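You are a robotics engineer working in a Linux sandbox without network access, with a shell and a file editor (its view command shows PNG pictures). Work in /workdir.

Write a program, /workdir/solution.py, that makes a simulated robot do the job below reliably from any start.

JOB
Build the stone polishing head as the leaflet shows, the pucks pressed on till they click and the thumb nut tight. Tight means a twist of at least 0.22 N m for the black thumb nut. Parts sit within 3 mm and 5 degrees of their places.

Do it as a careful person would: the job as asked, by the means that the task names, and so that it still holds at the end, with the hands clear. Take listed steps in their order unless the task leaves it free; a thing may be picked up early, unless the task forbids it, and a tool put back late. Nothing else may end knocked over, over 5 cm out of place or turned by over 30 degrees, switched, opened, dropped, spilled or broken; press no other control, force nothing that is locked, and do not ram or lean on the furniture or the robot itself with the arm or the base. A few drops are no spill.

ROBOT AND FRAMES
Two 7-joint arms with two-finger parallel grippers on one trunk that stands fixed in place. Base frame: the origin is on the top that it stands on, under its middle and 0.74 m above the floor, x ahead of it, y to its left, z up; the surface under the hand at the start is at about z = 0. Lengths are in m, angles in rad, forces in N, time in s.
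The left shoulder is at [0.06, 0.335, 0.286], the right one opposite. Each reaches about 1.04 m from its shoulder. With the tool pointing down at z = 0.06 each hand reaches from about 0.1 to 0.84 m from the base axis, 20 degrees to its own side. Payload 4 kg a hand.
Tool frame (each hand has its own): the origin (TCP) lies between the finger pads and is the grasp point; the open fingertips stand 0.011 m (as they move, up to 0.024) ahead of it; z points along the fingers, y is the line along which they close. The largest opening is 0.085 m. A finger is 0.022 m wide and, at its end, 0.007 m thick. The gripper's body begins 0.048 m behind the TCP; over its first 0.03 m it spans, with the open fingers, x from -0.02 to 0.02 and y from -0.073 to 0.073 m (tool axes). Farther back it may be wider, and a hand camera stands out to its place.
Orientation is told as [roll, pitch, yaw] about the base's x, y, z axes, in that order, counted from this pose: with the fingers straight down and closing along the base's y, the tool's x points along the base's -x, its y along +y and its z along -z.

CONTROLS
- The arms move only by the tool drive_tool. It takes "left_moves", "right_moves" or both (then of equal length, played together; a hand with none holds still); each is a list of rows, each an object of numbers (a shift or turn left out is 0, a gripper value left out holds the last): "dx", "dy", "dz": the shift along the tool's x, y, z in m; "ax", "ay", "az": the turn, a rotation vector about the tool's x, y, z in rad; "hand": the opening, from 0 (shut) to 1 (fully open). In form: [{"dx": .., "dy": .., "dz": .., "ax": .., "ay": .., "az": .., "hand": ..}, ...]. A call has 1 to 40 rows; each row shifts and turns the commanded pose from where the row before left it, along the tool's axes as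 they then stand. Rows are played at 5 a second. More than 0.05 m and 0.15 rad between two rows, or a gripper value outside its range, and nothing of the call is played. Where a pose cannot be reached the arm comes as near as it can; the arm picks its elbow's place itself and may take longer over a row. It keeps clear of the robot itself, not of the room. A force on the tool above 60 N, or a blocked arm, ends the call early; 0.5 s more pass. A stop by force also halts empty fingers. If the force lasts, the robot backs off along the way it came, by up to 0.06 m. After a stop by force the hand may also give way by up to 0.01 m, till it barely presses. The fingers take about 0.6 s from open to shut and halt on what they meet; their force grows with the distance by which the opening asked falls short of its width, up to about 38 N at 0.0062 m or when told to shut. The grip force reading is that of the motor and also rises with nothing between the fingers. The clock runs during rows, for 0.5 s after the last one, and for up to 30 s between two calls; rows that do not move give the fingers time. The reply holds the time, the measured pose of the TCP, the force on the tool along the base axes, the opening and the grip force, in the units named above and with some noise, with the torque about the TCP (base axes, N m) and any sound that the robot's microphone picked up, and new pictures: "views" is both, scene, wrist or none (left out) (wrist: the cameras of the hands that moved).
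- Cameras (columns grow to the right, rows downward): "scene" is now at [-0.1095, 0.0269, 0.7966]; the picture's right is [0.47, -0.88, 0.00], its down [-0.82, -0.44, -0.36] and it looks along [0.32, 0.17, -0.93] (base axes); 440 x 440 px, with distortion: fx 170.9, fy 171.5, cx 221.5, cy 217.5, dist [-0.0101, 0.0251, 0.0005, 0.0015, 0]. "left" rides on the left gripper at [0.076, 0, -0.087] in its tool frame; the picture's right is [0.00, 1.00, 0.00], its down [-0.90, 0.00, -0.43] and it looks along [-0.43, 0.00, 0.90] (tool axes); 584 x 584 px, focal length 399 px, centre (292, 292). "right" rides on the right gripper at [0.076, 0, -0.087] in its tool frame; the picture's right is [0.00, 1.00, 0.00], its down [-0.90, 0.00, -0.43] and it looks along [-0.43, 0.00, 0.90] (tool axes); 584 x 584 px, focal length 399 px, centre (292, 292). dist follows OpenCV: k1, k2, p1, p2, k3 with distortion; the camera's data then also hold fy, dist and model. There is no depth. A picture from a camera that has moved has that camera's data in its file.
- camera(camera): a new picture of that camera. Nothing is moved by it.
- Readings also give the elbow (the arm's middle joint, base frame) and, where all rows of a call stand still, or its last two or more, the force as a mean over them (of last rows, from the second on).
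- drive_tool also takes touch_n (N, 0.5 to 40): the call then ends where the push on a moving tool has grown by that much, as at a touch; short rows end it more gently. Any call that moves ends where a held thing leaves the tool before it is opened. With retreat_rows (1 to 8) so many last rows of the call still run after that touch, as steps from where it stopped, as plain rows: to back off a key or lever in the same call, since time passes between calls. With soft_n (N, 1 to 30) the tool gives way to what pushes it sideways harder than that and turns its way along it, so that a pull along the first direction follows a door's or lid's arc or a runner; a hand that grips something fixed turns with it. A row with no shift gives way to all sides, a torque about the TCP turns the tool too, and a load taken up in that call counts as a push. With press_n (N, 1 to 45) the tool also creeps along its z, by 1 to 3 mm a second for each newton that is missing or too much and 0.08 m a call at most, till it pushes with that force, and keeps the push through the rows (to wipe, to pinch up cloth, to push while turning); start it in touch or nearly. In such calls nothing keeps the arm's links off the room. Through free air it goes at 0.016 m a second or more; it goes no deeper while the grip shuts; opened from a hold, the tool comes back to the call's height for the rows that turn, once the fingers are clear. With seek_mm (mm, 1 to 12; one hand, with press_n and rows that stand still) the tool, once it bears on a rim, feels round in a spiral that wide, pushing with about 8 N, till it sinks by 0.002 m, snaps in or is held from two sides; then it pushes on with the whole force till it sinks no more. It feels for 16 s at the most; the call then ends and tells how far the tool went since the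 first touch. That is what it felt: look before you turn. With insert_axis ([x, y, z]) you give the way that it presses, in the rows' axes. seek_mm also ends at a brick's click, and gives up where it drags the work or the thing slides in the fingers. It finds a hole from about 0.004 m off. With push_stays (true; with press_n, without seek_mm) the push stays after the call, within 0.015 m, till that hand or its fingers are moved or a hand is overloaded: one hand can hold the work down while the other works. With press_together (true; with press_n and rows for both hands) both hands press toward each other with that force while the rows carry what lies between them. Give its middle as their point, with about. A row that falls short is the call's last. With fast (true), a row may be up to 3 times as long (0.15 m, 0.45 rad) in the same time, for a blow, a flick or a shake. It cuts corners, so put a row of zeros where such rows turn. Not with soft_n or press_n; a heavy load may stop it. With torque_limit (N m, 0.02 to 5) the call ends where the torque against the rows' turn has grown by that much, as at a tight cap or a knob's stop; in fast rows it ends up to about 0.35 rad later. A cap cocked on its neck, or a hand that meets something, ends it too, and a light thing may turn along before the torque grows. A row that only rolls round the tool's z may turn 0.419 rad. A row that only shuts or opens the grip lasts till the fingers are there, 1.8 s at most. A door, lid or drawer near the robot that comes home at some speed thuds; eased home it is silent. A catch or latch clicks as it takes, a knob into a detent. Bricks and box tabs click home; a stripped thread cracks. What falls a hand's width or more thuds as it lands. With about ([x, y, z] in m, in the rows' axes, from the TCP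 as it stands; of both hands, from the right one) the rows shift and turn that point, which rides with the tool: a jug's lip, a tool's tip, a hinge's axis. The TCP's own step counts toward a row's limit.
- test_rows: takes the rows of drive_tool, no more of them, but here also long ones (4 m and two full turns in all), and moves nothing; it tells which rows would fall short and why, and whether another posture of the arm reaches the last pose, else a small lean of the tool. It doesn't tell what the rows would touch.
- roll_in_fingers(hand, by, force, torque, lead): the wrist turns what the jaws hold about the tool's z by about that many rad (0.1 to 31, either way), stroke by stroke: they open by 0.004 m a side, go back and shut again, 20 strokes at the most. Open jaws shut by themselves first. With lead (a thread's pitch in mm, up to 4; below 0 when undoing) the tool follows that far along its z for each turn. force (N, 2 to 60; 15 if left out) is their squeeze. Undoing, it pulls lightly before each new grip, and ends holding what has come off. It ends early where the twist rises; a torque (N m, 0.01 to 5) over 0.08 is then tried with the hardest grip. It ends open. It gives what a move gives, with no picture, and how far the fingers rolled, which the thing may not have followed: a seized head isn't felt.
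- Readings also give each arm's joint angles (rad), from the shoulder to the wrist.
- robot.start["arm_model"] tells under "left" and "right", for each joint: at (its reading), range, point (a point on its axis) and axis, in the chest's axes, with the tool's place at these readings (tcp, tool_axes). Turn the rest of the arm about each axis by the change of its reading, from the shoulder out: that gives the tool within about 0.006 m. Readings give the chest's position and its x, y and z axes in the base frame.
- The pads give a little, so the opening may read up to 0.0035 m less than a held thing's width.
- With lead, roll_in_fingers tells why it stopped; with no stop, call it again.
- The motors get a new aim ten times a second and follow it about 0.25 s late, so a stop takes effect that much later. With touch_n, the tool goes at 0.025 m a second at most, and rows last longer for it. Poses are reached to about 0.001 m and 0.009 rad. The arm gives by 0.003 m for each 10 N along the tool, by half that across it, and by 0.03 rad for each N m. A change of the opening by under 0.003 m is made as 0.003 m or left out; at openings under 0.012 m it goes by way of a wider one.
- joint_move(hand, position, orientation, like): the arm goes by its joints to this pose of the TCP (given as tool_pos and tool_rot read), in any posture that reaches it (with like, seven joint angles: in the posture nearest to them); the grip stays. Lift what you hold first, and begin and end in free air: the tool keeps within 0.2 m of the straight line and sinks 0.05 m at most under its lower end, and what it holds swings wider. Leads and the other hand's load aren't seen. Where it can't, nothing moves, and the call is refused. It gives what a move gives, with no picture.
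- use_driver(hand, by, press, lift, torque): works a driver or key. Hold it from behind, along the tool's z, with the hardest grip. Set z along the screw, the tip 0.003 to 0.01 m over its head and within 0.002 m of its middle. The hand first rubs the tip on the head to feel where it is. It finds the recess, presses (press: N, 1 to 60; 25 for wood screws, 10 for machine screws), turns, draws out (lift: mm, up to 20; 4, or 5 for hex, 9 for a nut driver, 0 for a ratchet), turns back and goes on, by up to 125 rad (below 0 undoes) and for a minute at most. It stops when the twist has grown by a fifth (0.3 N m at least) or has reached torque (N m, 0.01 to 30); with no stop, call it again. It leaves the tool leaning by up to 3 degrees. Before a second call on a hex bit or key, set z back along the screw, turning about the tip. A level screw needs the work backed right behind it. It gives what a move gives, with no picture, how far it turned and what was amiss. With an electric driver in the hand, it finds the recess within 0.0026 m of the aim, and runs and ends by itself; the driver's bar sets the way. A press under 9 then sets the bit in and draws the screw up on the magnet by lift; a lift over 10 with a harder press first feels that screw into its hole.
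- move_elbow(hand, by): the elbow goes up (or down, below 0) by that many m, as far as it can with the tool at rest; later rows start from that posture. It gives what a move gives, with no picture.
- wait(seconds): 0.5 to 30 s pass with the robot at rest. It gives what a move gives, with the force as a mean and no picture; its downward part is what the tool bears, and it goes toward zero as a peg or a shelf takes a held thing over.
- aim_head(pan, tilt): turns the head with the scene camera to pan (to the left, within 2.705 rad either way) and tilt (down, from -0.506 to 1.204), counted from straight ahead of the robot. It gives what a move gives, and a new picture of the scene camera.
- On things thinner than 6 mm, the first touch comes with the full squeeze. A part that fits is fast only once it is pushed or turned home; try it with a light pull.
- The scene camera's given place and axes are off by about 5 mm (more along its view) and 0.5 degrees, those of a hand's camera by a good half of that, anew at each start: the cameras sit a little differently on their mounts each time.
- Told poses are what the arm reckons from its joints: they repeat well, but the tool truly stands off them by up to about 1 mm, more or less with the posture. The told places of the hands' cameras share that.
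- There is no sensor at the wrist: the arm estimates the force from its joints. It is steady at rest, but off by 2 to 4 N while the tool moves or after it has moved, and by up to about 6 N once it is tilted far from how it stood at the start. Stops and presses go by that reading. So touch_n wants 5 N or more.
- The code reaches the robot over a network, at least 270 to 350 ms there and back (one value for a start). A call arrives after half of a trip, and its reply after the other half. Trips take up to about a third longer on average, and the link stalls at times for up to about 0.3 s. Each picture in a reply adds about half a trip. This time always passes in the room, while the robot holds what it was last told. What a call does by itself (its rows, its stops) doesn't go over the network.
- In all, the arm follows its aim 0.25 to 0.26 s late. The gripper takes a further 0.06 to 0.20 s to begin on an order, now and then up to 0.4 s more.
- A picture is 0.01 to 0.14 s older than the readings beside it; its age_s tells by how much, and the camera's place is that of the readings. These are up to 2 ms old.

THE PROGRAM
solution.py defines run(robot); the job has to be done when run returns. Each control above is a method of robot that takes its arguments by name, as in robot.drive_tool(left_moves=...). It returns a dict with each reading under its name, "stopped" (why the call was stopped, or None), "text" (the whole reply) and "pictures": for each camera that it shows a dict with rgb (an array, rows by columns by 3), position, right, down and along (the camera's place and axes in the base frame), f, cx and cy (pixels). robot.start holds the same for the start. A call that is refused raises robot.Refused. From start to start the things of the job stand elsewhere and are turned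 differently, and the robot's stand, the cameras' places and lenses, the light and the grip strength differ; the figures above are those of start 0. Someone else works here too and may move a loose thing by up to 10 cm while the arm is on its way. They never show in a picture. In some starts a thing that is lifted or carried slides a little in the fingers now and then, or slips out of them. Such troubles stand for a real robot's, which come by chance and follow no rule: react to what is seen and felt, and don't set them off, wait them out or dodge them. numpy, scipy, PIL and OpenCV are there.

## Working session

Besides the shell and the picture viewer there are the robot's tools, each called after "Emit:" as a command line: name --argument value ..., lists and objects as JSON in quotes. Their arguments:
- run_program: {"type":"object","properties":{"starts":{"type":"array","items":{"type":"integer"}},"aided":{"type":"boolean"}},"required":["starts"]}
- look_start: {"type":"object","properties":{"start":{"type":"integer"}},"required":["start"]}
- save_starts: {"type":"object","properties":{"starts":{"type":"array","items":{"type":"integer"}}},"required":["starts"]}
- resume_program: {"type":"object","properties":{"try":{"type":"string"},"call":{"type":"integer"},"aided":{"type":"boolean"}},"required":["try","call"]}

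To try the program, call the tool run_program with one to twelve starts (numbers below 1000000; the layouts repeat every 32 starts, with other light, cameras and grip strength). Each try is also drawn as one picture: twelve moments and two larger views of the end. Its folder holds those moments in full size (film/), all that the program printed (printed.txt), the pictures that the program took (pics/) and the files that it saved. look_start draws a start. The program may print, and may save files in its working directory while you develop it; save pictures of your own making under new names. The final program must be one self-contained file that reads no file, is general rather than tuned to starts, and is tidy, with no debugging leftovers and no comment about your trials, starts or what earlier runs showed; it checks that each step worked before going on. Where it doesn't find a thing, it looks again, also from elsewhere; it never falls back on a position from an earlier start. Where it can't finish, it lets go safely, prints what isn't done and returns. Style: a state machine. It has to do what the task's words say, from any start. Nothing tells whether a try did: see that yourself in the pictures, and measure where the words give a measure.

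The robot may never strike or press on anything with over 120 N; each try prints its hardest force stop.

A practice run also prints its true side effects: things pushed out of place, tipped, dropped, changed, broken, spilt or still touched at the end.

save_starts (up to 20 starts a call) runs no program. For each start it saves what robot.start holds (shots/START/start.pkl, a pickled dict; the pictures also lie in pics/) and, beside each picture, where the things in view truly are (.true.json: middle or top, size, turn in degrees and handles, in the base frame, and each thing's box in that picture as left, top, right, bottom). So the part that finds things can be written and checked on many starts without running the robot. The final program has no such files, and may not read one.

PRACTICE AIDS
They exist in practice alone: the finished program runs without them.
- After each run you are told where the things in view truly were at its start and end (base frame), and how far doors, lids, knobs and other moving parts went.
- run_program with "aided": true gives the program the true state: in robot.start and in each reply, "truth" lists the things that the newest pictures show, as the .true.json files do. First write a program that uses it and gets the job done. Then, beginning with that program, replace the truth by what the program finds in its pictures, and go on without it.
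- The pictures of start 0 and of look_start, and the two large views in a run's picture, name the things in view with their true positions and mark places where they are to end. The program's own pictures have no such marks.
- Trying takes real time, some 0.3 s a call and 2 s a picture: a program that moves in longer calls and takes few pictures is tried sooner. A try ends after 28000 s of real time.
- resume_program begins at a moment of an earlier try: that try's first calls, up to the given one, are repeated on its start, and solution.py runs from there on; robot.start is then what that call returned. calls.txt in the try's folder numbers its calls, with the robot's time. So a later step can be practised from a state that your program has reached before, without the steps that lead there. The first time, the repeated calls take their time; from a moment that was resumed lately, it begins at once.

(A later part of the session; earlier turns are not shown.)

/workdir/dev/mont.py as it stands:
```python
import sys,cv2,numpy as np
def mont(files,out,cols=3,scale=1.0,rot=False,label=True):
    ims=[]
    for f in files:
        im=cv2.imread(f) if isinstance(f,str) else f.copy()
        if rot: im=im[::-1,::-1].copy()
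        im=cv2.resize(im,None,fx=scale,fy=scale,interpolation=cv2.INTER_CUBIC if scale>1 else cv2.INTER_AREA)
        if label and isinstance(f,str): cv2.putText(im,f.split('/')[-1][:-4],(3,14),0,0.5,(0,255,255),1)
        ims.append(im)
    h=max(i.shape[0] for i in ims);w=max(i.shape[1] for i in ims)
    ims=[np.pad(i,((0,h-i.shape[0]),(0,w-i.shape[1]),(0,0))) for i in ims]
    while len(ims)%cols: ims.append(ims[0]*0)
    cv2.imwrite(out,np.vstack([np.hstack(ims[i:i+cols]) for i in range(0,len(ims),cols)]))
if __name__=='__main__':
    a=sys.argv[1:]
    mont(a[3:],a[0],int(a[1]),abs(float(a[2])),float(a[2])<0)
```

```bash
cd /workdir; cat src/d_table.py src/e_plan.py
```

```text
# --------------------------------------------------------------------- table

CELL = 0.0025
GROUND = np.stack(np.broadcast_arrays(np.arange(-0.7, 1.1, CELL)[:, None], np.arange(-1, 1.15, CELL), 0.0), axis=-1)
TRUNK = Shape().tube(0, 50, 0, 90).add(Shape().tube(0, 30, 0, 900), level(-0.015))
ARM_FOOT = Shape().tube(0, 56, 0, 400)


def cells(points):
    """The index into the maps of the cells under these points."""
    index = np.rint((points[..., :2] - GROUND[0, 0, :2]) / CELL).astype(np.int32)
    return index[..., 0].clip(0, GROUND.shape[0] - 1), index[..., 1].clip(0, GROUND.shape[1] - 1)


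def window(centre, radius):
    low, high = cells(centre[:2] - radius), cells(centre[:2] + radius)
    return slice(low[0], high[0] + 1), slice(low[1], high[1] + 1)


def grown(layer, count):
    return cv2.dilate(layer, cv2.getStructuringElement(cv2.MORPH_ELLIPSE, (2 * count + 1,) * 2))


class Relief:
    """How high things stand on the table, and where the table ends."""

    def __init__(self, heights, unexplained, outline):
        self.heights = heights
        self.walls = outline[outline[:, 0] > -0.6]  # The robot's back is to the open room.
        self.solid = grown(heights, 1)
        self.near = [grown(np.maximum(heights, 0.022 * unexplained, dtype=np.float32), 1),
                     grown(heights, 3), grown(heights, 6)]

    def risk(self, points):
        """For each set of points: infinite if one is inside a thing, else the more the nearer they come."""
        index, height = cells(points), points[..., 2]
        risk = sum(weight * (height < layer[index]).any(axis=-1) for weight, layer in zip((0.4, 0.7, 0.2), self.near))
        return np.where((height < self.solid[index]).any(axis=-1), np.inf, risk)

    def overhang(self, points):
        """For each set of points, the risk of reaching past the table's edge, where a wall may stand."""
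        beyond = (points[..., :2] @ self.walls[:, :2].T + self.walls[:, 2]).max(axis=(-2, -1), initial=-1)
        return np.minimum(60 * excess(beyond, -0.025), 6 + beyond)


# worth: how well it was seen.  Below SURE it may be something else that looks alike.
Thing = namedtuple('Thing', 'kind place worth')
SURE = 0.33


def sighting(view, kind, score, found):
    return Thing(kind, found.place, score * found.share ** 2 / length(found.place[:3, 3] - view.eye))


def overlap(thing, other):
    return length(thing.place[:2, 3] - other.place[:2, 3]) < 0.8 * (thing.kind.radius + other.kind.radius)


class Table:
    """What the cameras have shown of the table and of the things on it."""

    def __init__(self, arms):
        self.arms = arms
        self.seen, self.wood, self.top = np.zeros((3, *GROUND.shape[:2]), bool)
        self.hints = {kind.name: np.zeros_like(self.seen) for kind in (DISC, *PARTS)}  # where its colour has shown
        self.doubt = np.ones(GROUND.shape[:2], np.float32)
        self.outline = np.array([[0.0, 0.0, -1.0]])
        self.leaflets = []
        self.things = []
        self.disc = None
        self.head = disc_shape()  # with the parts that are on it
        self.mounted = []
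        self.surveyed = False

    def inside(self, points, margin=0.0):
        return (points[..., :2] @ self.outline[:, :2].T + self.outline[:, 2]).max(axis=-1) < -margin

    def map_colours(self, view):
        pixels, distances = view.project(GROUND), length(GROUND - view.eye)
        seen = view.read(view.clear, pixels) & (distances < 2.3 * view.eye[2])
        wood, top = (view.read(ndimage.binary_erosion(view.colours[colour], iterations=2), pixels) & seen
                     for colour in ('wood', 'table'))
        self.seen |= seen
        self.wood |= wood
        self.top |= top
        for kind in (DISC, *PARTS):
            self.hints[kind.name] |= view.read(view.colours[kind.patch[0]], pixels) & seen
        self.doubt *= np.where(seen & (distances < 0.65), np.where(wood, 0.03, 0.4), np.where(wood, 0.5, 1))

    def map_furniture(self):
        """Finds the table's outline and the leaflets that stand on it."""
        labels, _ = ndimage.label(ndimage.binary_opening(self.top, iterations=4))
        large = np.flatnonzero(np.bincount(labels.ravel())[1:] * CELL ** 2 > 0.03) + 1
        if not len(large):
            raise Setback('the table is not in view')
        top = np.isin(labels, large)
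        rim = GROUND[top & ~ndimage.binary_erosion(top)][:, :2]
        self.outline = ConvexHull(cv2.boxPoints(cv2.minAreaRect(rim.astype(np.float32)))).equations
        rim = rim[self.inside(rim, 0.03)][::5]
        self.leaflets = []
        for _ in range(2):
            if not len(rim):
                break
            score, best = self._leaflet_match(np.c_[rim, 0 * rim[:, 0]], np.arange(180) * TURN / 180)
            for size in (0.004, 0.0015):
                ticks = np.arange(-5, 6) * size
                score, best = self._leaflet_match(best + lattice(ticks, ticks, (0,)), 2.5 * ticks)
            if score > 1.05:
                self.leaflets.append(level(*best[:2], 0, best[2]))
                rim = rim[length(rim - apply(self.leaflets[-1], np.array([0.1, 0, 0]))[:2]) > 0.4]

    def _leaflet_match(self, starts, turns):
        """The best of the places (x, y, yaw) for a straight foot with wood before and beside it."""
        along = np.linspace(-0.204, 0.204, 18)
        front, back = lattice((-0.005, -0.012), along), lattice((0.004, 0.04, 0.08), along)
        beside = np.array([(x, side * (0.215 + x)) for x in (0.005, 0.015, 0.03) for side in (-1, 1)])
        vacant, best = self.wood | ~self.inside(GROUND), (-np.inf, None)
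        for turn in turns:
            places = starts + [0, 0, turn]
            axes = level(yaw=places[0, 2])[:2, :2]
            before, under, sides = (cells(places[:, None, :2] + points @ axes.T) for points in (front, back, beside))
            scores = (self.wood[before].sum(axis=1) / np.maximum(self.seen[before].sum(axis=1), 20)
                      + 0.5 * self.wood[sides].mean(axis=1) - 3 * vacant[under].mean(axis=1)
                      - excess(0.5, self.seen[under].mean(axis=1)))
            if scores.max() > best[0]:
                best = (scores.max(), places[scores.argmax()])
        return best

    def note(self, *views):
        """Brings the places of the disc and of the loose parts up to date with these views."""
        if self.disc is None:
            discs = [thing for view in views for thing in self._things_in(view, DISC)]
            if discs:
                disc = max(discs, key=lambda thing: thing.worth)
                self.disc, self.things = disc.place, self.others(disc)
        for view in views:
            for thing in list(self.things):
                pixels = view.project(apply(thing.place, thing.kind.shape.marks[0][1]))
                if view.read(view.clear & view.colours['wood'], pixels).mean() > 0.7 and thing.kind is not SPLASH:
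                    self.lose(thing)
            for thing in [thing for kind in PARTS for thing in self._things_in(view, kind)]:
                if all(thing.worth > 0.8 * other.worth for other in self.things if overlap(thing, other)):
                    self.add(thing)

    def _is_free(self, point, radius):
        on_disc = self.disc is not None and length(point[:2] - self.disc[:2, 3]) < DISC.radius + radius
        on_leaflet = any(leaflet_top(apply(inverse(place), point)[:2]) for place in self.leaflets)
        return self.inside(point) and not on_disc and not on_leaflet

    def _things_in(self, view, kind):
        shape, turn = self.shape_of(kind), 0.1 * bool(kind.period)
        for score, place in spot(view, kind):
            if self._is_free(place[:3, 3], kind.radius):
                if kind in (DISC, NUT):
                    place = best_turn(view, shape, place, kind.period)
                found = fit(view, shape, place, (0.004, 0.004, 0, 0, 0, turn), (0.005, 0.005, 0, 0, 0, turn))
                if found.share > 0.3:
                    yield sighting(view, kind, score, found)

    def astray(self, views, kind, centre):
        """A part of this kind that the views show leaning or lying on something near a point, or None."""
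        if len(views) < 2 or self.disc is None:
            return None
        known = [Thing(step.kind, self.disc @ step.site, 1.0) for step in self.mounted] + self.all_of(*PARTS)
        floor = ndimage.minimum_filter(self.heights(), 3) + self.unexplained()  # What lay there all along is not ours.
        share, place = find_astray(views, kind, centre, known, lambda points: floor[cells(points)])
        print('   astray', kind.name, round(share, 2), place[:3, 3].round(3), round(np.degrees(np.arccos(place[2, 2]))))  # DEBUG
        return Thing(kind, place, 1.0) if share > 0.2 else None

    def mount(self, step, place):
        self.head.add(step.kind.shape, place)
        self.mounted.append(step)

    def shape_of(self, kind):
        return self.head if kind is DISC else kind.shape

    def others(self, thing):
        return [other for other in self.things if thing is None or not overlap(thing, other)]

    def add(self, thing):
        self.things = self.others(thing) + [thing]

    def remove(self, thing):
        self.things = self.others(thing)

    def lose(self, thing):
        if thing.kind is DISC:
            self.disc = None
        else:
            self.remove(thing)
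        self.suspect(thing.place[:3, 3])

    def suspect(self, point):
        """Makes the surroundings of a point the next to be searched."""
        self.doubt += 20 * np.exp(-(length(GROUND[..., :2] - point[:2]) / 0.11) ** 2)

    def all_of(self, *kinds):
        return [thing for thing in self.things if thing.kind in kinds and thing.worth > SURE]

    def heights(self, without=None):
        standing = [(TRUNK.top, level(), 0.08)] + [(ARM_FOOT.top, level(*arm.shoulder[:2]), 0.08) for arm in self.arms]
        standing += [(leaflet_top, place, 0.3) for place in self.leaflets]
        standing += [(thing.kind.shape.top, thing.place, 0.12) for thing in self.others(without)]
        if self.disc is not None:
            standing.append((self.head.top, self.disc, 0.12))
        heights = np.zeros(GROUND.shape[:2], np.float32)
        for top, place, radius in standing:
            part = window(place[:3, 3], radius)
            heights[part] = np.maximum(heights[part], top(apply(inverse(place), GROUND[part])[..., :2]))
        return heights

    def unexplained(self):
        """The cells that were never seen bare and that no known thing accounts for."""
        return grown(1 - grown((self.wood | (self.heights() > 0)).astype(np.uint8), 4), 4) > 0

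    def relief(self, without=None):
        return Relief(self.heights(without), self.unexplained(), self.outline)


# ------------------------------------------------------------------ planning

TILTS = [0.0] + [side * tilt for tilt in (0.1, 0.2, 0.29, 0.37, 0.44, 0.51, 0.58, 0.66) for side in (-1, 1)]
ALL_ROUND = np.arange(36) * TURN / 36
HOVER = 0.05  # of the hand over a grasp, for a last look
CARRY = 0.068  # of a carried part's foot over the table; the splash ring may droop and goes higher
PICK_PLAY, RELEASE_PLAY = 0.012, 0.007  # how much wider than a part the fingers open


def holds(kind):
    """The poses that the hand can take on a part, in the part's frame."""
    flips = (np.pi, 0.0) if kind in (BRUSH, SPLASH) else (0.0,)
    poses = np.array([(0, 0, 0, flip + TURN / 4 * (kind is SPLASH), tilt) for flip in flips for tilt in TILTS])
    heading, tilt = poses[:, 3:].T
    # A tilted pad reaches low with one corner only, so that corner goes to the part's middle.
    poses[:, :2] = [SPLASH_WALL * (kind is SPLASH), 0] - (0.02 * tilt).clip(-0.006, 0.006)[:, None] * direction(heading)
    poses[:, 2] = kind.tips + FINGER_HALF_WIDTH * abs(np.sin(tilt))
    poses[:, :3] -= tip_reach(kind.width) * tool_axes(poses)[..., 2]
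    return poses


def stances(thing):
    """A part that has gone astray, once for each way in which it can be gripped and stood on the table."""
    kind = thing.kind
    if thing.place[2, 2] < -0.6:  # Upside down: it is stood on its end first, and righted from there.
        on_end = offset([0.024, 0, 0.017 if kind is BRUSH else 0.011, 0, -TURN / 4, 0])
        frames = [(level(yaw=yaw) @ on_end, kind.width) for yaw in (ALL_ROUND[::3] if kind is PUCK else (0,))]
    elif kind is BRUSH:
        frames = [(level(), kind.width), (level(yaw=TURN / 4), 0.048)]
    else:
        return [thing]
    return [Thing(kind._replace(shape=Shape().add(kind.shape, inverse(frame)), width=width, period=TURN / 2),
                  thing.place @ frame, thing.worth) for frame, width in frames]


def turned_poses(place, local, turns):
    """Poses given in a part's frame, for each turn of the part at that place (poses x turns x 5)."""
    return place_pose(np.array([place @ level(yaw=turn) for turn in turns]) @ pose_place(local)[:, None])


def alike(poses, pose, shift, turn):
    return ((length(poses[..., :2] - pose[:2]) < shift) & (abs(wrap(poses[..., 3] - pose[3])) < turn)
            & (abs(poses[..., 4] - pose[4]) < turn / 2))


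# hold: the hand's pose in the part's frame.  pick and put: its poses at both ends.  step: the step
# that is done, or None if the part is only set down where a better hold on it can be had.
Plan = namedtuple('Plan', 'cost arm thing hold play pick put step')


class Planner:
    """Chooses the hand, its poses and its routes."""

    def __init__(self, table):
        self.table = table
        self.failed = []

    def grasps(self, arm, kind, place, local, turns, play, relief):
        """The poses for these holds and turns, and what each costs."""
        poses = turned_poses(place, local, turns)
        points = hand_points(kind.width + play)
        costs = arm.costs(poses, points, relief) + 2 * poses[..., 4] ** 2
        costs[costs < np.inf] += 0.3 * arm.costs(raised(poses[costs < np.inf], CARRY), points, relief)
        costs += 3 * excess(poses[..., 4], 0) ** 2  # The camera gets a flat view on that side.
        for failed_arm, pose in self.failed:
            costs += 1.5 * (failed_arm is arm) * alike(poses, pose, 0.03, 0.4)
        return poses, costs

    def picks(self, arm, thing, local, play, relief):
        """The plans, as yet without an end, that begin with one of these holds on a thing."""
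        turns = np.arange(0, TURN - 0.01, thing.kind.period) if thing.kind.period else ALL_ROUND
        poses, costs = self.grasps(arm, thing.kind, thing.place, local, turns, play, relief)
        askew = abs(tool_axes(poses)[..., 1] @ thing.place[:3, 2])
        costs += np.where(askew < 0.62, 4 * askew + 15 * excess(askew, 0.17), np.inf)
        return [(k, Plan(costs[k, turn], arm, thing, local[k], play, poses[k, turn], None, None))
                for k, turn in np.argwhere(costs < np.inf)]

    def puts(self, arm, step, local, relief):
        turns = (0.0,) if step.kind is BRUSH else ALL_ROUND
        poses, costs = self.grasps(arm, step.kind, self.table.disc @ step.site, local, turns, RELEASE_PLAY, relief)
        if step.kind is NUT:  # It needs room for a sixth of a turn.
            costs = np.max([np.roll(costs, k, axis=1) for k in range(7)], axis=0)
        return poses, costs + 6 * poses[..., 4] ** 2 + (2.5 if step.kind is NUT else 0.7) * abs(poses[..., 4])

    def plan(self, things, steps, current):
        """The cheapest way to get one of these things nearer to one of these steps, or None."""
        kind, arms = steps[0].kind, self.table.arms
        local, relief = holds(kind), self.table.relief()
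        puts = [(arm, step, *self.puts(arm, step, local, relief)) for arm in arms for step in steps]
        finisher, _, _, last_costs = min(puts, key=lambda put: put[3].min())
        plans = []
        for thing, arm in itertools.product(things, arms):
            for k, plan in self.picks(arm, thing, local, PICK_PLAY, self.table.relief(thing)):
                cost = plan.cost + 0.4 * (arm is not current)
                plans.append(plan._replace(cost=cost + last_costs.min() + 1.6))
                plans += [plan._replace(cost=cost + costs[k].min(), put=poses[k, costs[k].argmin()], step=step)
                          for putter, step, poses, costs in puts if putter is arm]
        return self.cheapest(plans, finisher, local[last_costs.min(axis=1).argmin()])

    def rescue(self, thing, current):
        """The cheapest way to take a part that leans or lies on something to a bare spot, or None."""
        relief, plans = self.table.relief(), []
        headroom = np.vstack(list(thing.kind.shape.corners()))[:, 2].max() - thing.kind.tips
        for stance, arm, play, share in itertools.product(stances(thing), self.table.arms,
                                                          (PICK_PLAY, RELEASE_PLAY, 0.004), (0.1, 0.35, 0.6)):
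            extra = 0.4 * (arm is not current) + share + 150 * (PICK_PLAY - play)
            plans += [plan._replace(cost=plan.cost + extra)
                      for _, plan in self.picks(arm, stance, raised(holds(stance.kind), share * headroom), play, relief)]
        return self.cheapest(plans, current, holds(thing.kind)[0])

    def cheapest(self, plans, next_arm, next_hold):
        """The cheapest of these plans for which there is a way to the part, and a way on with it."""
        barred = []
        for plan in sorted((plan for plan in plans if plan.cost < np.inf), key=lambda plan: plan.cost):
            if any(plan.arm is other.arm and (unreached or plan.step is other.step)
                   and alike(plan.pick, other.pick, 0.03, 0.7) for other, unreached in barred):
                continue
            reached = self.reaches(plan.arm, raised(plan.pick, HOVER))
            if reached and plan.step is None:
                plan = plan._replace(put=self.set_down(plan, next_arm, next_hold))
            if reached and plan.put is not None and self.carriage(plan, plan.pick, inverse(pose_place(plan.hold))):
                return plan
            barred.append((plan, not reached))
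        return None

    def set_down(self, plan, next_arm, next_hold):
        """A pose at a bare spot where the plan's hand can leave its part and the next hold be taken."""
        kind, relief = plan.thing.kind, self.table.relief(plan.thing)
        bare = (relief.heights == 0) & ~self.table.unexplained() & self.table.inside(GROUND, 0.02)
        room = cv2.distanceTransform(bare.astype(np.uint8), cv2.DIST_L2, 5)[::10, ::10] * CELL
        spots = GROUND[::10, ::10]
        need = length(kind.shape.points[:, :2]).max() + 0.015
        guess = (40 * excess(need + 0.02, room) + 0.5 * length(spots[..., :2] - plan.pick[:2])
                 + sum(10 * excess(abs(length((spots - arm.shoulder)[..., :2]) - 0.47), 0.14) for arm in (plan.arm, next_arm)))
        options = []
        for point, rough in sorted(zip(spots[room > need], guess[room > need]), key=lambda pair: pair[1])[:60:3]:
            (puts,), (costs,) = self.grasps(plan.arm, kind, level(*point), plan.hold[None], ALL_ROUND, PICK_PLAY, relief)
            (picks,), (after,) = self.grasps(next_arm, kind, level(*point), next_hold[None], ALL_ROUND, PICK_PLAY, relief)
            totals = rough + costs + (after if kind is BRUSH else after.min())
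            k = totals.argmin()
            options.append((totals[k], puts[k], picks[k if kind is BRUSH else after.argmin()]))
        for total, put, pick in sorted(options, key=lambda option: option[0]):
            if total < np.inf and self.reaches(next_arm, raised(pick, HOVER)):
                return put
        return None

    def route(self, arm, start, goal, floor, points, centre=(0.0, 0.0)):
        """Legs of poses that lead to the goal with the TCP no lower than the floor on the way, or None.

        The way curves round the shoulder, and the points (tool frame) have to stay clear on it.
        The hand turns about a centre that is given in the level frame of its heading.
        """
        def lever(poses):
            return centre[0] * direction(poses[:, 3]) + centre[1] * direction(poses[:, 3] + TURN / 4)

        relief, ends = self.table.relief(), np.array([start, goal])
        wrists = bearing(arm.posture(ends)[1])
        ends[:, 3] = wrists + wrap(ends[:, 3] - wrists)
        spokes = ends[:, :2] + lever(ends) - arm.shoulder[:2]
        radii, azimuths = length(spokes), wrists + wrap(bearing(spokes) - wrists)
        best = (np.inf, None)
        for height, bulge in lattice((floor, floor + 0.06, 0.24, 0.34), (0, -0.07, 0.07, -0.15, 0.15, -0.25, 0.25)):
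            detour = 3 * abs(height - floor) + 2 * abs(bulge)
            if detour >= best[0]:
                continue
            first, last = np.maximum(ends, [-np.inf, -np.inf, height, -np.inf, -np.inf])
            span = length([np.ptp(radii), np.ptp(azimuths) * radii.max(), last[2] - first[2], np.pi * bulge])
            count = int(max(span / 0.038, length(last[3:] - first[3:]) / 0.125)) + 1
            shares = np.linspace(0, 1, 3 * count + 1)
            poses = np.linspace(first, last, len(shares))
            radius = np.interp(shares, (0, 1), radii) + bulge * np.sin(np.pi * shares)
            azimuth = np.interp(shares, (0, 1), azimuths)
            poses[:, :2] = arm.shoulder[:2] + radius[:, None] * direction(azimuth) - lever(poses)
            costs = arm.costs(raised(poses, -0.006), points, relief)
            costs[:3] = np.minimum(costs[:3], 5)
            cost = detour + costs.max() + costs.mean()
            if cost < best[0]:
                best = (cost, poses[::3])
        if best[1] is None:
            return None
        legs = np.array_split(best[1][1:], len(best[1]) // 14 + 1)
        if best[1][0, 2] > ends[0, 2] + 0.002:
            legs.insert(0, best[1][:1])
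        if best[1][-1, 2] > ends[1, 2] + 0.002:
            legs.append(ends[1:])
        return legs

    def errand(self, arm, start, goal, opening):
        """The route of an empty hand."""
        return self.route(arm, start, goal, CARRY + 0.025, hand_points(opening))

    def reaches(self, arm, pose):
        return self.errand(arm, self.ready_pose(arm), pose, 0.07) is not None

    def carriage(self, plan, start, held):
        """The route of a hand that holds the plan's part, to over where it is to be put."""
        kind, hold = plan.thing.kind, plan.hold
        goal = np.r_[plan.put[:2], CARRY + 0.016 * (kind is SPLASH) + hold[2], plan.put[3:]]
        points = np.vstack([hand_points(kind.width), apply(held, kind.shape.points[::2])])
        return self.route(plan.arm, start, goal, goal[2], points, apply(level(yaw=-hold[3]), -hold[:3]))

    def sweep(self, arm, plan):
        """How far the hand can turn with the nut either way from its pose at the stud."""
        turns = np.arange(-25, 26) * TURN / 36
        site = level(*(self.table.disc @ plan.step.site)[:3, 3], plan.put[3] - plan.hold[3])
        poses = turned_poses(site, plan.hold[None], turns)[0]
        costs = arm.costs(poses, hand_points(NUT.width + RELEASE_PLAY), self.table.relief())
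        good = costs < costs[19:26].max() + 0.35
        low = 25 - np.argmin(np.r_[good[24::-1], False])
        high = min(25 + np.argmin(np.r_[good[26:], False]), low + 25)
        return turns[[low, high]]

    def ready_pose(self, arm, twist=0.0):
        """High over the table, before the arm's own shoulder."""
        return arm.around(-0.4 * arm.side, 0.33, 0.71, twist)

    def rest_pose(self, arm):
        """High up and as far out to the arm's own side as the table reaches."""
        poses = np.array([arm.around(arm.side * azimuth, 0.27, 0.74, tilt=-1.1) for azimuth in np.linspace(0.9, -0.5, 8)])
        outside = ~self.table.inside(poses, 0.13)
        return poses[outside.argmin() if not outside.all() else -1]

    def studies(self, arm, thing):
        """Poses from which the camera sees a thing from four sides, as far as the arm can take them."""
        relief, point, chosen = self.table.relief(), thing.place[:3, 3], []
        azimuth = bearing(point - arm.shoulder)
        for twist, far in ((-2.0, 1.0), (-0.7, 1.25), (0.7, 0.9), (2.0, 1.1)):
            poses = lattice((0,), (0,), (0,), azimuth - twist + np.linspace(-0.5, 0.5, 5), TILTS[:11])
            sight = apply(CAMERA, np.array([0, -0.08, 1]) * (0.12 + thing.kind.radius) * far)
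            poses[:, :3] = point - tool_axes(poses) @ sight
            costs = arm.costs(raised(poses, -0.01), hand_points(FULL_OPENING), relief) + 3 * poses[:, 4] ** 2
            if costs.min() < 3 and self.reaches(arm, poses[costs.argmin()]):
                chosen.append(poses[costs.argmin()])
        return chosen

    def in_sight(self, pose, points):
        """How well the hand's camera would see these points of the table from a pose."""
        camera = pose_place(pose) @ CAMERA
        local = apply(inverse(camera), points)
        right, down = np.moveaxis(local[..., :2] / np.maximum(local[..., 2:], 0.01), -1, 0)
        shown = (abs(right) < 0.62) & (down > -0.62) & (down < 0.25) & (length(local) < 0.65)
        rays = points[..., :2] - camera[:2, 3]
        for foot in [np.zeros(2)] + [arm.shoulder[:2] for arm in self.table.arms]:
            nearest = (rays @ (foot - camera[:2, 3]) / (length(rays) ** 2 + 1e-9)).clip(0, 1)
            shown &= length(camera[:2, 3] + nearest[..., None] * rays - foot) > 0.07
        return shown / length(local) ** 2

    def viewpoint(self, kind, current, tried):
        """The arm and pose from which the camera is the most likely to find a thing of this kind."""
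        table, best = self.table, (0.0, None, None)
        relief, reach = table.relief(), np.min([length((GROUND - arm.shoulder)[..., :2]) for arm in table.arms], axis=0)
        doubt = table.doubt * (1 + 30 * table.hints[kind.name]) * (relief.heights == 0) * table.inside(GROUND)
        doubt = cv2.blur(doubt * (reach < 0.85), (8, 8))[::8, ::8]
        keep = doubt > 0.005 * doubt.max()
        for arm in table.arms:
            poses = np.array([arm.around(azimuth, radius, 0.62, twist) for azimuth, radius, twist in
                              lattice(np.linspace(-2.4, 2.4, 17), (0.28, 0.42, 0.58), np.linspace(-2.2, 2.2, 6))])
            for pose, cost in zip(poses, arm.costs(poses, hand_points(FULL_OPENING), relief)):
                if cost < 1.5 and not any(alike(pose, other, 0.08, 0.6) for other in tried):
                    gain = doubt[keep] @ self.in_sight(pose, GROUND[::8, ::8][keep]) * (1.0 if arm is current else 0.6)
                    if gain > best[0] and self.reaches(arm, pose):
                        best = (gain, arm, pose)
        return best[1:]
```

```bash
cd /workdir; cat src/f_job.py
```

```text
# ------------------------------------------------------------- state machine

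MOST_SETBACKS = 16  # while one part is on its way; searches and set-downs count too
TIGHT = 0.33  # N m: the twist that the nut has to bear, with a margin for the reading


class Job:
    """Each state is a method that does one stage of the work and returns the next state."""

    def __init__(self, robot):
        self.body = Body(robot)
        self.table = Table(self.body.arms)
        self.planner = Planner(self.table)
        self.todo = list(STEPS)
        self.arm = None  # the arm at work; the other one is parked
        self.plan = None
        self.held = None  # the place of the held part in the tool frame
        self.held_share = 0.0  # how well its edges fitted at the grasp
        self.seat = 0.0  # the height at which it should come to bear
        self.left_at = None  # the tool's place, and the part's in it, when the fingers last opened
        self.lost_at = None  # the point near which a part has gone missing
        self.tamps = 0
        self.viewpoints = []
        self.setbacks = 0

    # Helpers.

    @property
    def kind(self):
        return self.plan.thing.kind

    @property
    def part(self):
        return self.arm.place @ self.held

    def out_of_patience(self):
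        self.setbacks += 1
        return self.setbacks > MOST_SETBACKS

    def use(self, arm):
        if arm is not self.arm:
            self.park()
            self.arm = arm
            arm.jump(self.planner.ready_pose(arm))

    def park(self):
        if self.arm is not None:
            self.go(self.planner.ready_pose(self.arm))
            self.arm.jump(self.planner.rest_pose(self.arm))
            self.arm = None

    def go(self, pose):
        """Takes the empty hand to a pose, by way of the ready pose if there is no other way."""
        arm, ready = self.arm, self.planner.ready_pose(self.arm)
        legs = self.planner.errand(arm, arm.pose, pose, arm.opening)
        if legs is None:
            arm.follow(self.planner.errand(arm, arm.pose, ready, arm.opening))
            legs = self.planner.errand(arm, ready, pose, arm.opening)
        arm.follow(legs)

    def look(self):
        """Takes a picture and brings the map of the table up to date with it."""
        view = self.arm.look()
        self.table.map_colours(view)
        self.table.note(view)
        return view

    def has_grip(self):
        """Whether the fingers press on something of the part's width, now or once they have settled."""
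        def presses():
            return self.arm.reading('finger_force') > 1 and abs(self.arm.opening - self.kind.width) < 0.0035

        if not presses():
            self.arm.pause()
        return presses()

    def check_grip(self):
        if not self.has_grip():
            raise Setback(f'the {self.kind.name} is not between the fingers')

    def take_hold(self):
        if self.kind.squeeze:
            self.arm.grip(self.kind.squeeze + 0.005)
        self.arm.grip(self.kind.squeeze)
        self.check_grip()

    def pick_up(self):
        """From over a part, goes down to it and takes hold of it."""
        arm, pick = self.arm, self.plan.pick
        arm.move(pose_place(raised(pick, HOVER - 0.01)))
        if arm.lower(arm.place[2, 3] - pick[2] - 0.003):
            raise Setback(f'the fingers met something on the way to the {self.kind.name}')
        arm.move(pose_place(pick))
        self.take_hold()
        self.held = inverse(arm.place) @ pose_place(pick) @ inverse(pose_place(self.plan.hold))

    def let_go(self):
        self.left_at, self.held = (self.arm.place, self.held), None
        self.arm.grip(self.kind.width + RELEASE_PLAY)
        self.arm.rise(HOVER)

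    def find_in_hand(self, view, span, sigma):
        """Measures how the part lies in the fingers; x is the hand's heading and z is up.  Gives the fit."""
        tool = self.arm.place
        frame = level(*tool[:3, 3], self.arm.pose[3])
        local = inverse(frame) @ self.part
        squash = np.diag([1, self.arm.opening / RING.width if self.kind is RING else 1, 1, 1])
        found = fit(view, Shape().add(self.kind.shape, squash @ local), frame, span, sigma)
        return Fit(inverse(tool) @ found.place @ local, found.share)

    def track_in_hand(self, view):
        """Follows a part that slides in the fingers, which it mostly does under its own weight."""
        self.check_grip()
        found = self.find_in_hand(view, (0, 0, 0.007, 0, 0, 0), (0.0001, 0.0003, 0.005, 0.002, 0.006, 0.002))
        if found.share < 0.7 * self.held_share and self.kind is not BRUSH:  # Too little of a brush is in view.
            loose = self.find_in_hand(view, (0.008, 0, 0.008, 0, 0.2, 0), (0.005, 0.001, 0.005, 0.01, 0.2, 0.01))
            found = loose if loose.share > found.share + 0.2 else found
        if found.share > 0.7 * self.held_share:
            self.held = found.place

    def find_disc(self, view, part):
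        """Gives the disc's place as this view has it, round the part at the given place."""
        clear = view.without(part, self.kind.shape.corners(), 4)
        for span in ((0.003, 0.003, 0.0015, 0, 0, 0), (0.008, 0.008, 0, 0, 0, 0.08)):
            found = fit(view, self.table.head, self.table.disc, span, (0.003, 0.003, 0.001, 0.002, 0.002, 0.02), clear)
            if found.share > 0.38:
                self.table.disc = level(*found.place[:2, 3], 0, yaw_of(found.place))
                return found.place
        self.table.lose(Thing(DISC, self.table.disc, 0))
        self.arm.calibrated = False
        raise Setback('the drive disc is not where it was')

    def bring(self, goal, height):
        """Shifts and turns the hand till the part is level and that high over a place."""
        yaw = yaw_of(goal if self.kind is BRUSH else self.part)
        self.arm.move(level(*goal[:2, 3], height, yaw) @ inverse(self.held), pace=0.012, touch_n=10)

    def stroke(self, centre, angle):
        """Turns the nut by up to that angle under a light push, and opens the fingers.

        Gives the angle by which the hand has turned and the twist that the nut bore at the end.
        """
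        arm, heading = self.arm, self.arm.pose[3]
        arm.move(level(z=-0.0025) @ arm.place)
        end = level(*centre, angle / TURN * THREAD_PITCH, angle) @ level(*-centre) @ arm.place
        if arm.swing(centre, angle, end, torque_limit=0.4)['stopped']:
            arm.swing(centre, -0.08)
        else:
            arm.move(level(z=0.0025) @ arm.place)
        twist = arm.reading('torque')[2]
        arm.grip(NUT.width + RELEASE_PLAY)
        return (arm.pose[3] - heading - 0.3) % -TURN + 0.3, twist - arm.reading('torque')[2]

    # States.

    def survey(self):
        """Looks all round with both hands and with the head, and maps the table and what lies on it."""
        arms = sorted(self.body.arms, key=lambda arm: arm.side * arm.place[1, 3])
        for arm in arms:
            arm.rise(max(0.36 - arm.place[2, 3], 0))
        for arm in arms:
            arm.jump(self.planner.ready_pose(arm, -2.35))
        views = []
        for arm in arms:
            pictures = [arm.picture()]
            for twist in (-0.78, 0.78, 2.35):
                arm.move(pose_place(self.planner.ready_pose(arm, twist)))
                pictures.append(arm.picture())
            arm.tone = wood_tone([picture for picture, _ in pictures])
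            views += [arm.view(*picture) for picture in pictures]
        for view in views + self.body.look_round():
            self.table.map_colours(view)
        self.table.map_furniture()
        self.table.note(*views)
        for arm in arms:
            arm.jump(self.planner.rest_pose(arm))
        self.table.surveyed = True
        return self.choose

    def choose(self):
        """Plans how to get the next part of the leaflet to its place."""
        if not self.todo:
            return self.finish
        if self.lost_at is not None:
            return self.retrieve
        if self.table.disc is None:
            return self.search
        kind = self.todo[0].kind
        steps = [step for step in self.todo if step.kind is kind]
        self.plan = self.planner.plan(self.table.all_of(kind), steps, self.arm)
        if self.plan is None:
            return self.search
        self.use(self.plan.arm)
        return self.approach if self.arm.calibrated else self.calibrate

    def search(self):
        """Looks from a new side at where a missing thing is most likely to be."""
        kind = DISC if self.table.disc is None else self.todo[0].kind
        arm, pose = self.planner.viewpoint(kind, self.arm, self.viewpoints)
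        if self.out_of_patience() or arm is None:
            return self.give_up
        self.viewpoints.append(pose)
        self.table.doubt[self.planner.in_sight(pose, GROUND) > 0] *= 0.5  # Also where the view turns out to be barred.
        self.use(arm)
        self.go(pose)
        self.look()
        return self.choose

    def retrieve(self):
        """Looks from several sides for a part that has gone missing; it may lean or lie on something."""
        kind, point, self.lost_at, views = self.todo[0].kind, self.lost_at, None, []
        poses = self.planner.studies(self.arm, Thing(DISC, level(*point[:2], 0.04), 0))
        while len(self.table.all_of(kind)) < sum(step.kind is kind for step in self.todo):
            if not poses:
                thing = self.table.astray(views, kind, point)
                self.plan = thing and self.planner.rescue(thing, self.arm)
                return self.choose if self.plan is None else self.salvage
            self.go(poses.pop(0))
            views.append(self.look())
        return self.choose

    def salvage(self):
        """Takes a part from where it leans or lies on something, to set it down level."""
        self.lost_at = self.plan.thing.place[:3, 3]
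        self.use(self.plan.arm)
        self.arm.grip(self.kind.width + self.plan.play)
        self.go(raised(self.plan.pick, HOVER))
        self.pick_up()
        self.lost_at = None
        return self.carry

    def calibrate(self):
        """Finds how the camera sits on this hand from views of one thing, best the disc, from several sides."""
        thing, poses = self.plan.thing, []
        parts = sorted(self.table.all_of(*PARTS), key=lambda part: -part.worth)
        for other in [Thing(DISC, self.table.disc, 0), *parts]:
            if len(poses) < 3 and len(studies := self.planner.studies(self.arm, other)) > len(poses):
                thing, poses = other, studies
        shape, turn = self.table.shape_of(thing.kind), 0.1 * bool(thing.kind.period)
        views, places = [], []
        for pose in poses:
            self.go(pose)
            view = self.arm.look()
            found = fit_at_any_depth(view, thing.kind, shape, thing.place)
            if found.share > 0.45:
                views.append(view)
                places.append(found.place)
        if len(views) >= 2:
            mount, place, share = fit_mount(views, shape, places, thing.place, turn)
            if share > 0.45:
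                self.arm.mount, self.arm.calibrated = mount, True
                place = level(*place[:2, 3], 0, yaw_of(place))
                if thing.kind is DISC:
                    self.table.disc = place
                else:
                    self.table.add(thing._replace(place=place))
                return self.choose
        self.table.lose(thing)
        raise Setback(f'the {thing.kind.name} is not where it was')

    def approach(self):
        """Takes the hand over the part, and makes sure of the part's place from there."""
        thing, kind = self.plan.thing, self.kind
        self.arm.grip(kind.width + self.plan.play)
        self.go(raised(self.plan.pick, HOVER))
        view = self.look()
        if kind is BRUSH and any(overlap(thing, other) and abs(wrap(yaw_of(other.place) - yaw_of(thing.place))) > 0.3
                                 for other in self.table.all_of(kind)):
            raise Setback(f'the {kind.name} lies otherwise than it seemed')
        turn = 0.15 * bool(kind.period)
        score, place = match(view, kind.shape, thing.place, 0.012, 0.001, np.unique([-turn, 0, turn]), least=0.2)
        if kind is NUT:
            place = best_turn(view, kind.shape, place, kind.period)
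        found = fit(view, kind.shape, place, (0.002, 0.002, 0.0015, 0, 0, turn), (0.003, 0.003, 0.001, 0, 0, turn))
        found.place[2, 3] = 0
        if score < 0.6 or found.share < 0.35:
            self.table.lose(thing)
            self.table.note(view)
            self.lost_at = thing.place[:3, 3]
            raise Setback(f'the {kind.name} is not where it was')
        pick = place_pose(found.place @ inverse(thing.place) @ pose_place(self.plan.pick))
        thing = sighting(view, kind, score, found)
        self.table.add(thing)
        if self.arm.costs(pick, hand_points(kind.width + self.plan.play), self.table.relief(thing)) == np.inf:
            raise Setback(f'there is no room for this hold on the {kind.name}')
        self.plan = self.plan._replace(thing=thing, pick=pick)
        return self.grasp

    def grasp(self):
        """Takes the part, and measures how it lies in the fingers while it still stands on the table."""
        self.pick_up()
        self.held, self.held_share = self.find_in_hand(self.arm.look(), (0.002, 0.002, 0, 0, 0, 0),
                                                       (0.001, 0.002, 0, 0, 0, 0.02 * bool(self.kind.period)))
        self.table.remove(self.plan.thing)
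        return self.carry

    def carry(self):
        self.arm.rise(0.02)
        self.arm.follow(self.planner.carriage(self.plan, self.arm.pose, self.held))
        self.check_grip()
        return self.set_down if self.plan.step is None else self.align

    def set_down(self):
        """Leaves the part on a bare spot, from where it can be taken to its place."""
        self.arm.lower(self.part[2, 3] + 0.003, pace=0.005)
        self.check_grip()
        if self.kind in PARTS and self.part[2, 3] < 0.012:
            self.table.add(Thing(self.kind, level(*self.part[:2, 3], 0, yaw_of(self.part)), self.plan.thing.worth))
        else:
            self.lost_at = self.part[:3, 3]
        self.let_go()
        return self.give_up if self.out_of_patience() else self.choose

    def align(self):
        """Brings the part just over its place, judging both from the same pictures."""
        step = self.plan.step
        for _ in range(6):
            view = self.arm.look()
            self.track_in_hand(view)
            goal = self.find_disc(view, self.part) @ step.site
            height = goal[2, 3] - step.site[2, 3] + step.entry + 0.003
            miss, low = length(goal[:2, 3] - self.part[:2, 3]), abs(self.part[2, 3] - height) < 0.002
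            if low and miss < 0.0005:
                break
            if miss > 0.002:
                self.bring(goal, max(self.part[2, 3], height))
            self.bring(goal, height)
            if low and miss < 0.001:
                break
        self.seat = goal[2, 3] - step.site[2, 3] + step.stop
        return self.insert

    def insert(self):
        """Lowers the part into its place, feeling for the way in if it is caught."""
        self.body.clicked, self.tamps = False, 0
        self.arm.lower(self.part[2, 3] - self.seat + 0.005, pace=0.002)
        if self.part[2, 3] > self.seat + 0.0015:
            self.arm.seek(12)
        self.check_grip()
        if self.part[2, 3] > self.seat + 0.0024:
            raise Setback(f'the {self.kind.name} did not go in')
        return {PUCK.name: self.click, NUT.name: self.screw}.get(self.kind.name, self.release)

    def click(self):
        """Presses the puck home in the grip; where that slides, the fingertips have to do it from above."""
        self.arm.press(30)
        self.let_go()
        return self.check if self.body.clicked else self.tamp

    def tamp(self):
        """Pushes the part home from above with the fingertips."""
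        self.tamps += 1
        self.arm.grip(0.022)
        self.arm.lower(HOVER)
        self.arm.press(26 + 10 * self.tamps if self.kind is PUCK else 10)
        self.arm.move(level(z=HOVER) @ self.left_at[0], pace=0.015)
        return self.check

    def screw(self):
        """Turns the nut down stroke by stroke, till it has twice borne the twist that makes it tight."""
        arm, start, centre = self.arm, self.arm.place, self.part[:2, 3]
        travel = max(self.part[2, 3] - self.plan.step.site[2, 3] - 0.001, 0)
        low, high = self.planner.sweep(arm, self.plan) + wrap(self.plan.put[3] - arm.pose[3])
        angle, turned, firm = 0.0, 0.0, 0
        for _ in range(80):
            stroke, twist = self.stroke(centre, low - angle)
            angle, turned = angle + stroke, turned - stroke
            firm = firm + 1 if twist > TIGHT else 0
            if firm == 2:
                return self.release
            back = (high - angle + 0.02) // NUT.period * NUT.period if angle < low + 0.6 else 0.0
            angle += back
            sunk = min(turned / TURN * THREAD_PITCH, travel)
            arm.swing(centre, back, level(*centre, -sunk, angle) @ level(*-centre) @ start)
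            self.take_hold()
            if turned > 11 * TURN:
                break
        raise Setback('the thumb nut does not get tight')

    def release(self):
        self.let_go()
        return self.check

    def check(self):
        """Makes sure from a picture that the part sits in its place, and that a puck has clicked."""
        step, kind = self.plan.step, self.kind
        self.arm.grip(kind.width + 0.035)
        if kind is SPLASH:
            for pose in self.planner.studies(self.arm, Thing(DISC, self.table.disc, 0))[-1:]:
                self.go(pose)
        view = self.arm.look()
        disc = self.find_disc(view, self.table.disc @ step.site)
        site = disc @ step.site
        if kind is NUT:
            site = best_turn(view, NUT.shape, site, NUT.period)
        found = fit(view, kind.shape, site @ level(z=0.003), (0.0007, 0.0007, 0.005, 0, 0, 0),
                    (0.0006, 0.0006, 0.005, 0.01, 0.01, 0.01 * bool(kind.period)))
        rise = (apply(inverse(site) @ found.place, kind.shape.points) - kind.shape.points)[:, 2].max()
        if found.share > 0.45 and rise < (0.002 if kind is BRUSH else 0.0027) and (self.body.clicked or kind is not PUCK):
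            self.table.mount(step, inverse(disc) @ site)
            self.todo = [other for other in self.todo if other is not step]
            self.setbacks, self.viewpoints = 0, []
            return self.choose
        return self.tamp if kind in (RING, PUCK) and self.tamps < 2 else self.retake

    def retake(self):
        """Takes hold again of a part that does not sit right: the nut to turn it on, others to take them off."""
        if self.out_of_patience():
            return self.give_up
        place, held = self.left_at
        self.go(raised(place_pose(place), HOVER))
        self.arm.grip(self.kind.width + RELEASE_PLAY)
        self.arm.lower(self.arm.place[2, 3] - place[2, 3])
        self.held = held
        self.take_hold()
        if self.kind is NUT:
            return self.screw
        raise Setback(f'the {self.kind.name} does not sit right')

    def recover(self):
        """Gets the hand clear after a setback; a part that it still holds goes back to the table."""
        if self.out_of_patience():
            return self.give_up
        if self.arm is None:
            return self.choose if self.table.surveyed else self.survey
        plan, dropped = self.plan, self.held is not None
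        if dropped and self.has_grip():
            return self.put_back
        if dropped:
            self.lost_at, self.held = self.part[:3, 3], None
            self.table.suspect(self.lost_at)
        elif plan is not None:
            self.planner.failed.append((self.arm, plan.pick))
        self.arm.grip(self.arm.opening + 0.006)
        self.arm.rise(max(CARRY + 0.06 - self.arm.place[2, 3], 0))
        return self.choose

    def put_back(self):
        """Picks a bare spot for a part that cannot go on as planned, best the one that it came from."""
        plan = self.plan
        if length(self.arm.place[:2, 3] - plan.pick[:2]) < 0.01:
            self.planner.failed.append((self.arm, plan.pick))
            return self.set_down
        self.planner.failed.append((self.arm, plan.put))
        spot = None if plan.step else self.planner.set_down(plan, self.arm, plan.hold)
        self.plan = plan._replace(put=plan.pick if spot is None else spot, step=None)
        return self.carry

    def give_up(self):
        """Puts down what the hand holds, gets clear and tells what is left."""
        print('Not done:', ', '.join(step.kind.name for step in self.todo))
        with contextlib.suppress(Setback):
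            if self.held is not None:
                self.arm.lower(max(self.part[2, 3], 0) + 0.003)
                self.let_go()
            self.park()

    def finish(self):
        self.park()
        print('The polishing head is built.')


def run(robot):
    job = Job(robot)
    state = job.survey
    while state is not None:
        try:
            state = state()
        except Setback as setback:
            print(f'{state.__name__}: {setback}')
            state = job.recover
```

```bash
cd /workdir/dev; cat t_check.py; cat t_appr.py; cat lib.py; ls ../runs 2>/dev/null | tail -5; ls /workdir
```

```text
from lib import *
from multiprocessing import Pool
def chk(v,head,disc0,step):
    kind=step.kind; clear=v.without(disc0@step.site,kind.shape.corners(),4)
    d=S.fit(v,head,disc0,(0.003,0.003,0.0015,0,0,0),(0.003,0.003,0.001,0.002,0.002,0.02),clear); site=d.place@step.site
    if kind is S.NUT: site=S.best_turn(v,kind.shape,site,kind.period)
    out=[]
    for dz in (0,-0.004):
        s=site@S.level(z=dz)
        f=S.fit(v,kind.shape,s@S.level(z=0.003),SPAN,(0.0006,0.0006,0.005,0.01,0.01,0.01*bool(kind.period)))
        out+=[f.share,1000*(S.apply(S.inverse(s)@f.place,kind.shape.points)-kind.shape.points)[:,2].max()]
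    return [d.share]+out
SPAN=(0.0007,0.0007,0.005,0,0,0)
def one(run):
    L=load(run);E=events(run);ST=[e for e in E if e[0]=='state'];out=[]
    for i in pics(L):
        st=[e for e in ST if e[1]<=i][-1]; d=st[3]
        if st[2] not in('check','approach') or d['plan'] is None: continue
        v=view_at(L,E,i); kind=KIND[d['plan']['kind']]; head=S.disc_shape(); T=[(p,t) for k,p,t in true_places(L[i][2]) if k is kind]
        if st[2]=='check':
            for k,s in enumerate(S.STEPS):
                if k not in d['todo']: head.add(s.kind.shape,s.site)
            step=S.STEPS[d['plan']['step']]; site=d['disc']@step.site; e=min([(S.length(p[:3,3]-site[:3,3]),t) for p,t in T] or [(-1,0)])
            out.append(('check',kind.name,run,i,e[0]*1000,*chk(v,head,d['disc'],step)))
        else:
            turn=0.15*bool(kind.period); sc,pl=S.match(v,kind.shape,d['plan']['place'],0.012,0.001,np.unique([-turn,0,turn]),least=0.2)
            if kind is S.NUT: pl=S.best_turn(v,kind.shape,pl,kind.period)
            f=S.fit(v,kind.shape,pl,(0.002,0.002,0.0015,0,0,turn),(0.003,0.003,0.001,0,0,turn))
            e=min([S.length(p[:2,3]-f.place[:2,3]) for p,t in T] or [-.001])
            out.append(('approach',kind.name,run,i,e*1000,sc,f.share,f.place[2,3]*1000))
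    return out
if __name__=='__main__':
    with Pool(2) as p: R=sum(p.map(one,sys.argv[1:],1),[])
    for st in('approach','check'):
        for k in KIND:
            Q=[r for r in R if r[:2]==(st,k)]
            if not Q: continue
            good=np.array([r[4:] for r in Q if r[4]<2.6]); print(st,k,len(good),'min',good.min(0).round(2),'med',np.median(good,0).round(2),'max',good.max(0).round(2))
            for r in [r for r in Q if r[4]>=2.6][:5]: print('     off',r[2:4],np.round(r[4:],2))
from lib import *
ims=[]
for arg in sys.argv[1:]:
    run,i=arg.split('@'); i=int(i); L=load(run);E=events(run); i=pics(L,i)[0]; d=snap_at(E,i); v=view_at(L,E,i); kind=KIND[d['plan']['kind']]
    turn=0.15*bool(kind.period); sc,pl=S.match(v,kind.shape,d['plan']['place'],0.012,0.001,np.unique([-turn,0,turn]),least=0.2)
    f=S.fit(v,kind.shape,pl,(0.002,0.002,0.0015,0,0,turn),(0.003,0.003,0.001,0,0,turn))
    T=min([p for k,p,t in true_places(L[i][2]) if k is kind] or [np.eye(4)],key=lambda p:S.length(p[:2,3]-pl[:2,3]))
    print(arg,'score %.2f share %.2f'%(sc,f.share),'plan',((d['plan']['place']-T)[:2,3]*1e3).round(1),'match',((pl-T)[:2,3]*1e3).round(1),'fit',((f.place-T)[:2,3]*1e3).round(1),'mount',d['mounts'][d['plan']['arm']].round(4))
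    im=draw(v,[(kind.shape,f.place)],1.0,(T[:3,3],330)); 
    for c,pts in kind.shape.marks:
        for u,ok in zip(v.project(S.apply(pl,pts)),v.shows(c,S.apply(pl,pts))):
            q=(330/2-(u-v.project(T[:3,3]))).astype(int); cv2.circle(im,tuple(q.tolist()),2,(0,255,0) if ok else (0,0,255),-1)
    cv2.putText(im,arg,(3,16),0,0.6,(0,255,255),2); ims.append(im)
mont(ims,'m.png',4)
import glob,sys,types,pickle,json
import numpy as np,cv2
S=types.ModuleType('S')
for f in sorted(glob.glob('/workdir/src/*.py')): exec(compile(open(f).read(),f,'exec'),S.__dict__)
sys.path.insert(0,'/workdir/dev')
from mont import mont
np.set_printoptions(suppress=True,precision=4,linewidth=170)
def tool(r,h): return S.make_place(r[h+'_tool_pos'],S.Rotation.from_euler('xyz',r[h+'_tool_rot']).as_matrix()@np.diag([-1.,1,-1]))
def mkview(p,r,h,tone=None,mount=np.zeros(6),margin=14):
    v=S.View(p,S.wood_tone([p]) if tone is None else tone,mount)
    if h!='scene': v.clear=v.without(tool(r,h),S.finger_pieces(r[h+'_grip_width']),margin)
    return v
def draw(v,items,scale=1.0,crop=None,mask=True,gamma=0.75):
    im=(255*(v.rgb[...,::-1]/255)**gamma).astype('u1').copy()
    if mask: im[cv2.morphologyEx(v.clear.astype('u1'),cv2.MORPH_GRADIENT,np.ones((2,2)))>0]=(255,0,255)
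    im=cv2.resize(im,None,fx=scale,fy=scale,interpolation=cv2.INTER_CUBIC)
    for k,(sh,pl) in enumerate(items):
        e=S.Edges(v,sh,pl)
        for u in v.project(S.apply(pl,e.points)): cv2.circle(im,tuple(np.round(((u+.5)*scale-.5)*16).astype(int)),int(9*scale**.5),[(0,255,255),(255,255,0),(0,0,255)][k%3],-1,cv2.LINE_AA,shift=4)
    if crop is not None:
        c=v.project(crop[0]);im=cv2.getRectSubPix(im,(int(crop[1]*scale),)*2,(float(c[0]*scale),float(c[1]*scale)))
    return im[::-1,::-1].copy()
NAMES={'red cushion ring':'RING','green polishing puck':'PUCK','blue brush block':'BRUSH','brass clamp washer':'WASHER','black thumb nut':'NUT','yellow splash ring':'SPLASH','drive disc':'DISC'}
def truth(things):
    out=[]
    for t in things:
        if t['name'] in NAMES:
            k=getattr(S,NAMES[t['name']]);y=np.radians(t['yaw']);pl=S.level(*t['centre'][:2],t['foot_top_z'][0],y)
            if k is S.BRUSH: pl=pl@S.level(0.0135)
            if k is S.DISC: pl=pl@S.level(yaw=np.pi/2)
            out.append((k,pl))
    return out
def rdir(run):
    a,_,b=str(run).partition(':'); return glob.glob(f'/workdir/runs/{int(a):03d}_start{b or "*"}')[0]
def load(run):
    d=rdir(run); log=pickle.load(open(d+'/log.pkl','rb'))
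    files={h:sorted(glob.glob(d+f'/pics/*_{h}.png')) for h in ('left','right','scene')}; n={h:0 for h in files}; cur={}; out=[]
    for name,kw,c in log:
        for h,p in c['pictures'].items():
            p['file']=files[h][n[h]] if n[h]<len(files[h]) else None; n[h]+=1
        cur={**cur,**c}; out.append((name,kw,cur))
    return out
def pic(r,h):
    p=dict(r['pictures'][h]); p['rgb']=cv2.imread(p['file'])[...,::-1].copy(); return p
def events(run):
    return pickle.load(open(rdir(run)+'/ev.pkl','rb'))
KIND={k.name:k for k in (S.DISC,)+S.PARTS}
def tr(r):
    t=r.get('truth') or []
    return t['things'] if isinstance(t,dict) else t
def snap_at(E,n):
    return [e for e in E if e[0]=='state' and e[1]<=n][-1][3]
def view_at(L,E,i,mount=None,tone=None):
    """the view of the call with index i (0-based in the log)"""
    r=L[i][2]; h=list(r['pictures'])[0]; later=[e[3] for e in E if e[0]=='state' and e[3]['tones'][h] is not None]
    d=snap_at(E,i); m=d['mounts'][h] if mount is None else mount
    return mkview(pic(r,h),r,h,later[0]['tones'][h] if later else None,m,4 if np.any(m) else 16)
def pics(L,a=1,b=10**6): return [i for i in range(a,min(b,len(L))) if L[i][2]['pictures']]
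def true_places(r):
    """(kind, place, tilt_deg) for the truth of one reply; the tilt's direction is unknown"""
    out=[]
    for t in tr(r):
        if t['name'] in NAMES:
            k=getattr(S,NAMES[t['name']]); H={'RING':10,'PUCK':22,'BRUSH':34,'WASHER':9,'NUT':16,'SPLASH':28,'DISC':43}[NAMES[t['name']]]/1000
            pl=S.level(*t['centre'][:2],(t['foot_top_z'][0]+t['foot_top_z'][1])/2-H/2,np.radians(t['yaw']))
            if k is S.BRUSH: pl=pl@S.level(0.0135)
            if k is S.DISC: pl=pl@S.level(yaw=np.pi/2)
            out.append((k,pl,t['tilt']))
    return out
def rebuild(run,n):
    """Body, Table, Planner as they stood at call n of a run (the wood map is rebuilt from its pictures)"""
    L=load(run);E=events(run);d=snap_at(E,n)
    class R: start=L[0][2]
    b=S.Body(R); b.readings=dict(L[min(n,len(L))-1][2]); tb=S.Table(b.arms); ST=[e for e in E if e[0]=='state']
    for a in b.arms: a.tone=d['tones'][a.name]; a.mount=d['mounts'][a.name]; a.calibrated=bool(np.any(a.mount))
    for i in pics(L,1,n):
        st=[e for e in ST if e[1]<=i][-1][2]
        if st in('survey','search','approach'):
            r=L[i][2];h=list(r['pictures'])[0];a=b.arms[h=='right']; tb.map_colours(a.view(pic(r,h),r))
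    tb.outline=d['outline'];tb.leaflets=d['leaflets'];tb.disc=d['disc'];tb.things=[S.Thing(KIND[k],p,w) for k,p,w in d['things']]
    for k,st in enumerate(S.STEPS):
        if k not in d['todo']: tb.mount(st,st.site)
    return b,tb,S.Planner(tb),d
020_start65
020_start69
020_start75
020_start90
020_start92
dev
pics
runs
shots
solution.py
src
src_014
src_016
src_018
start0
```

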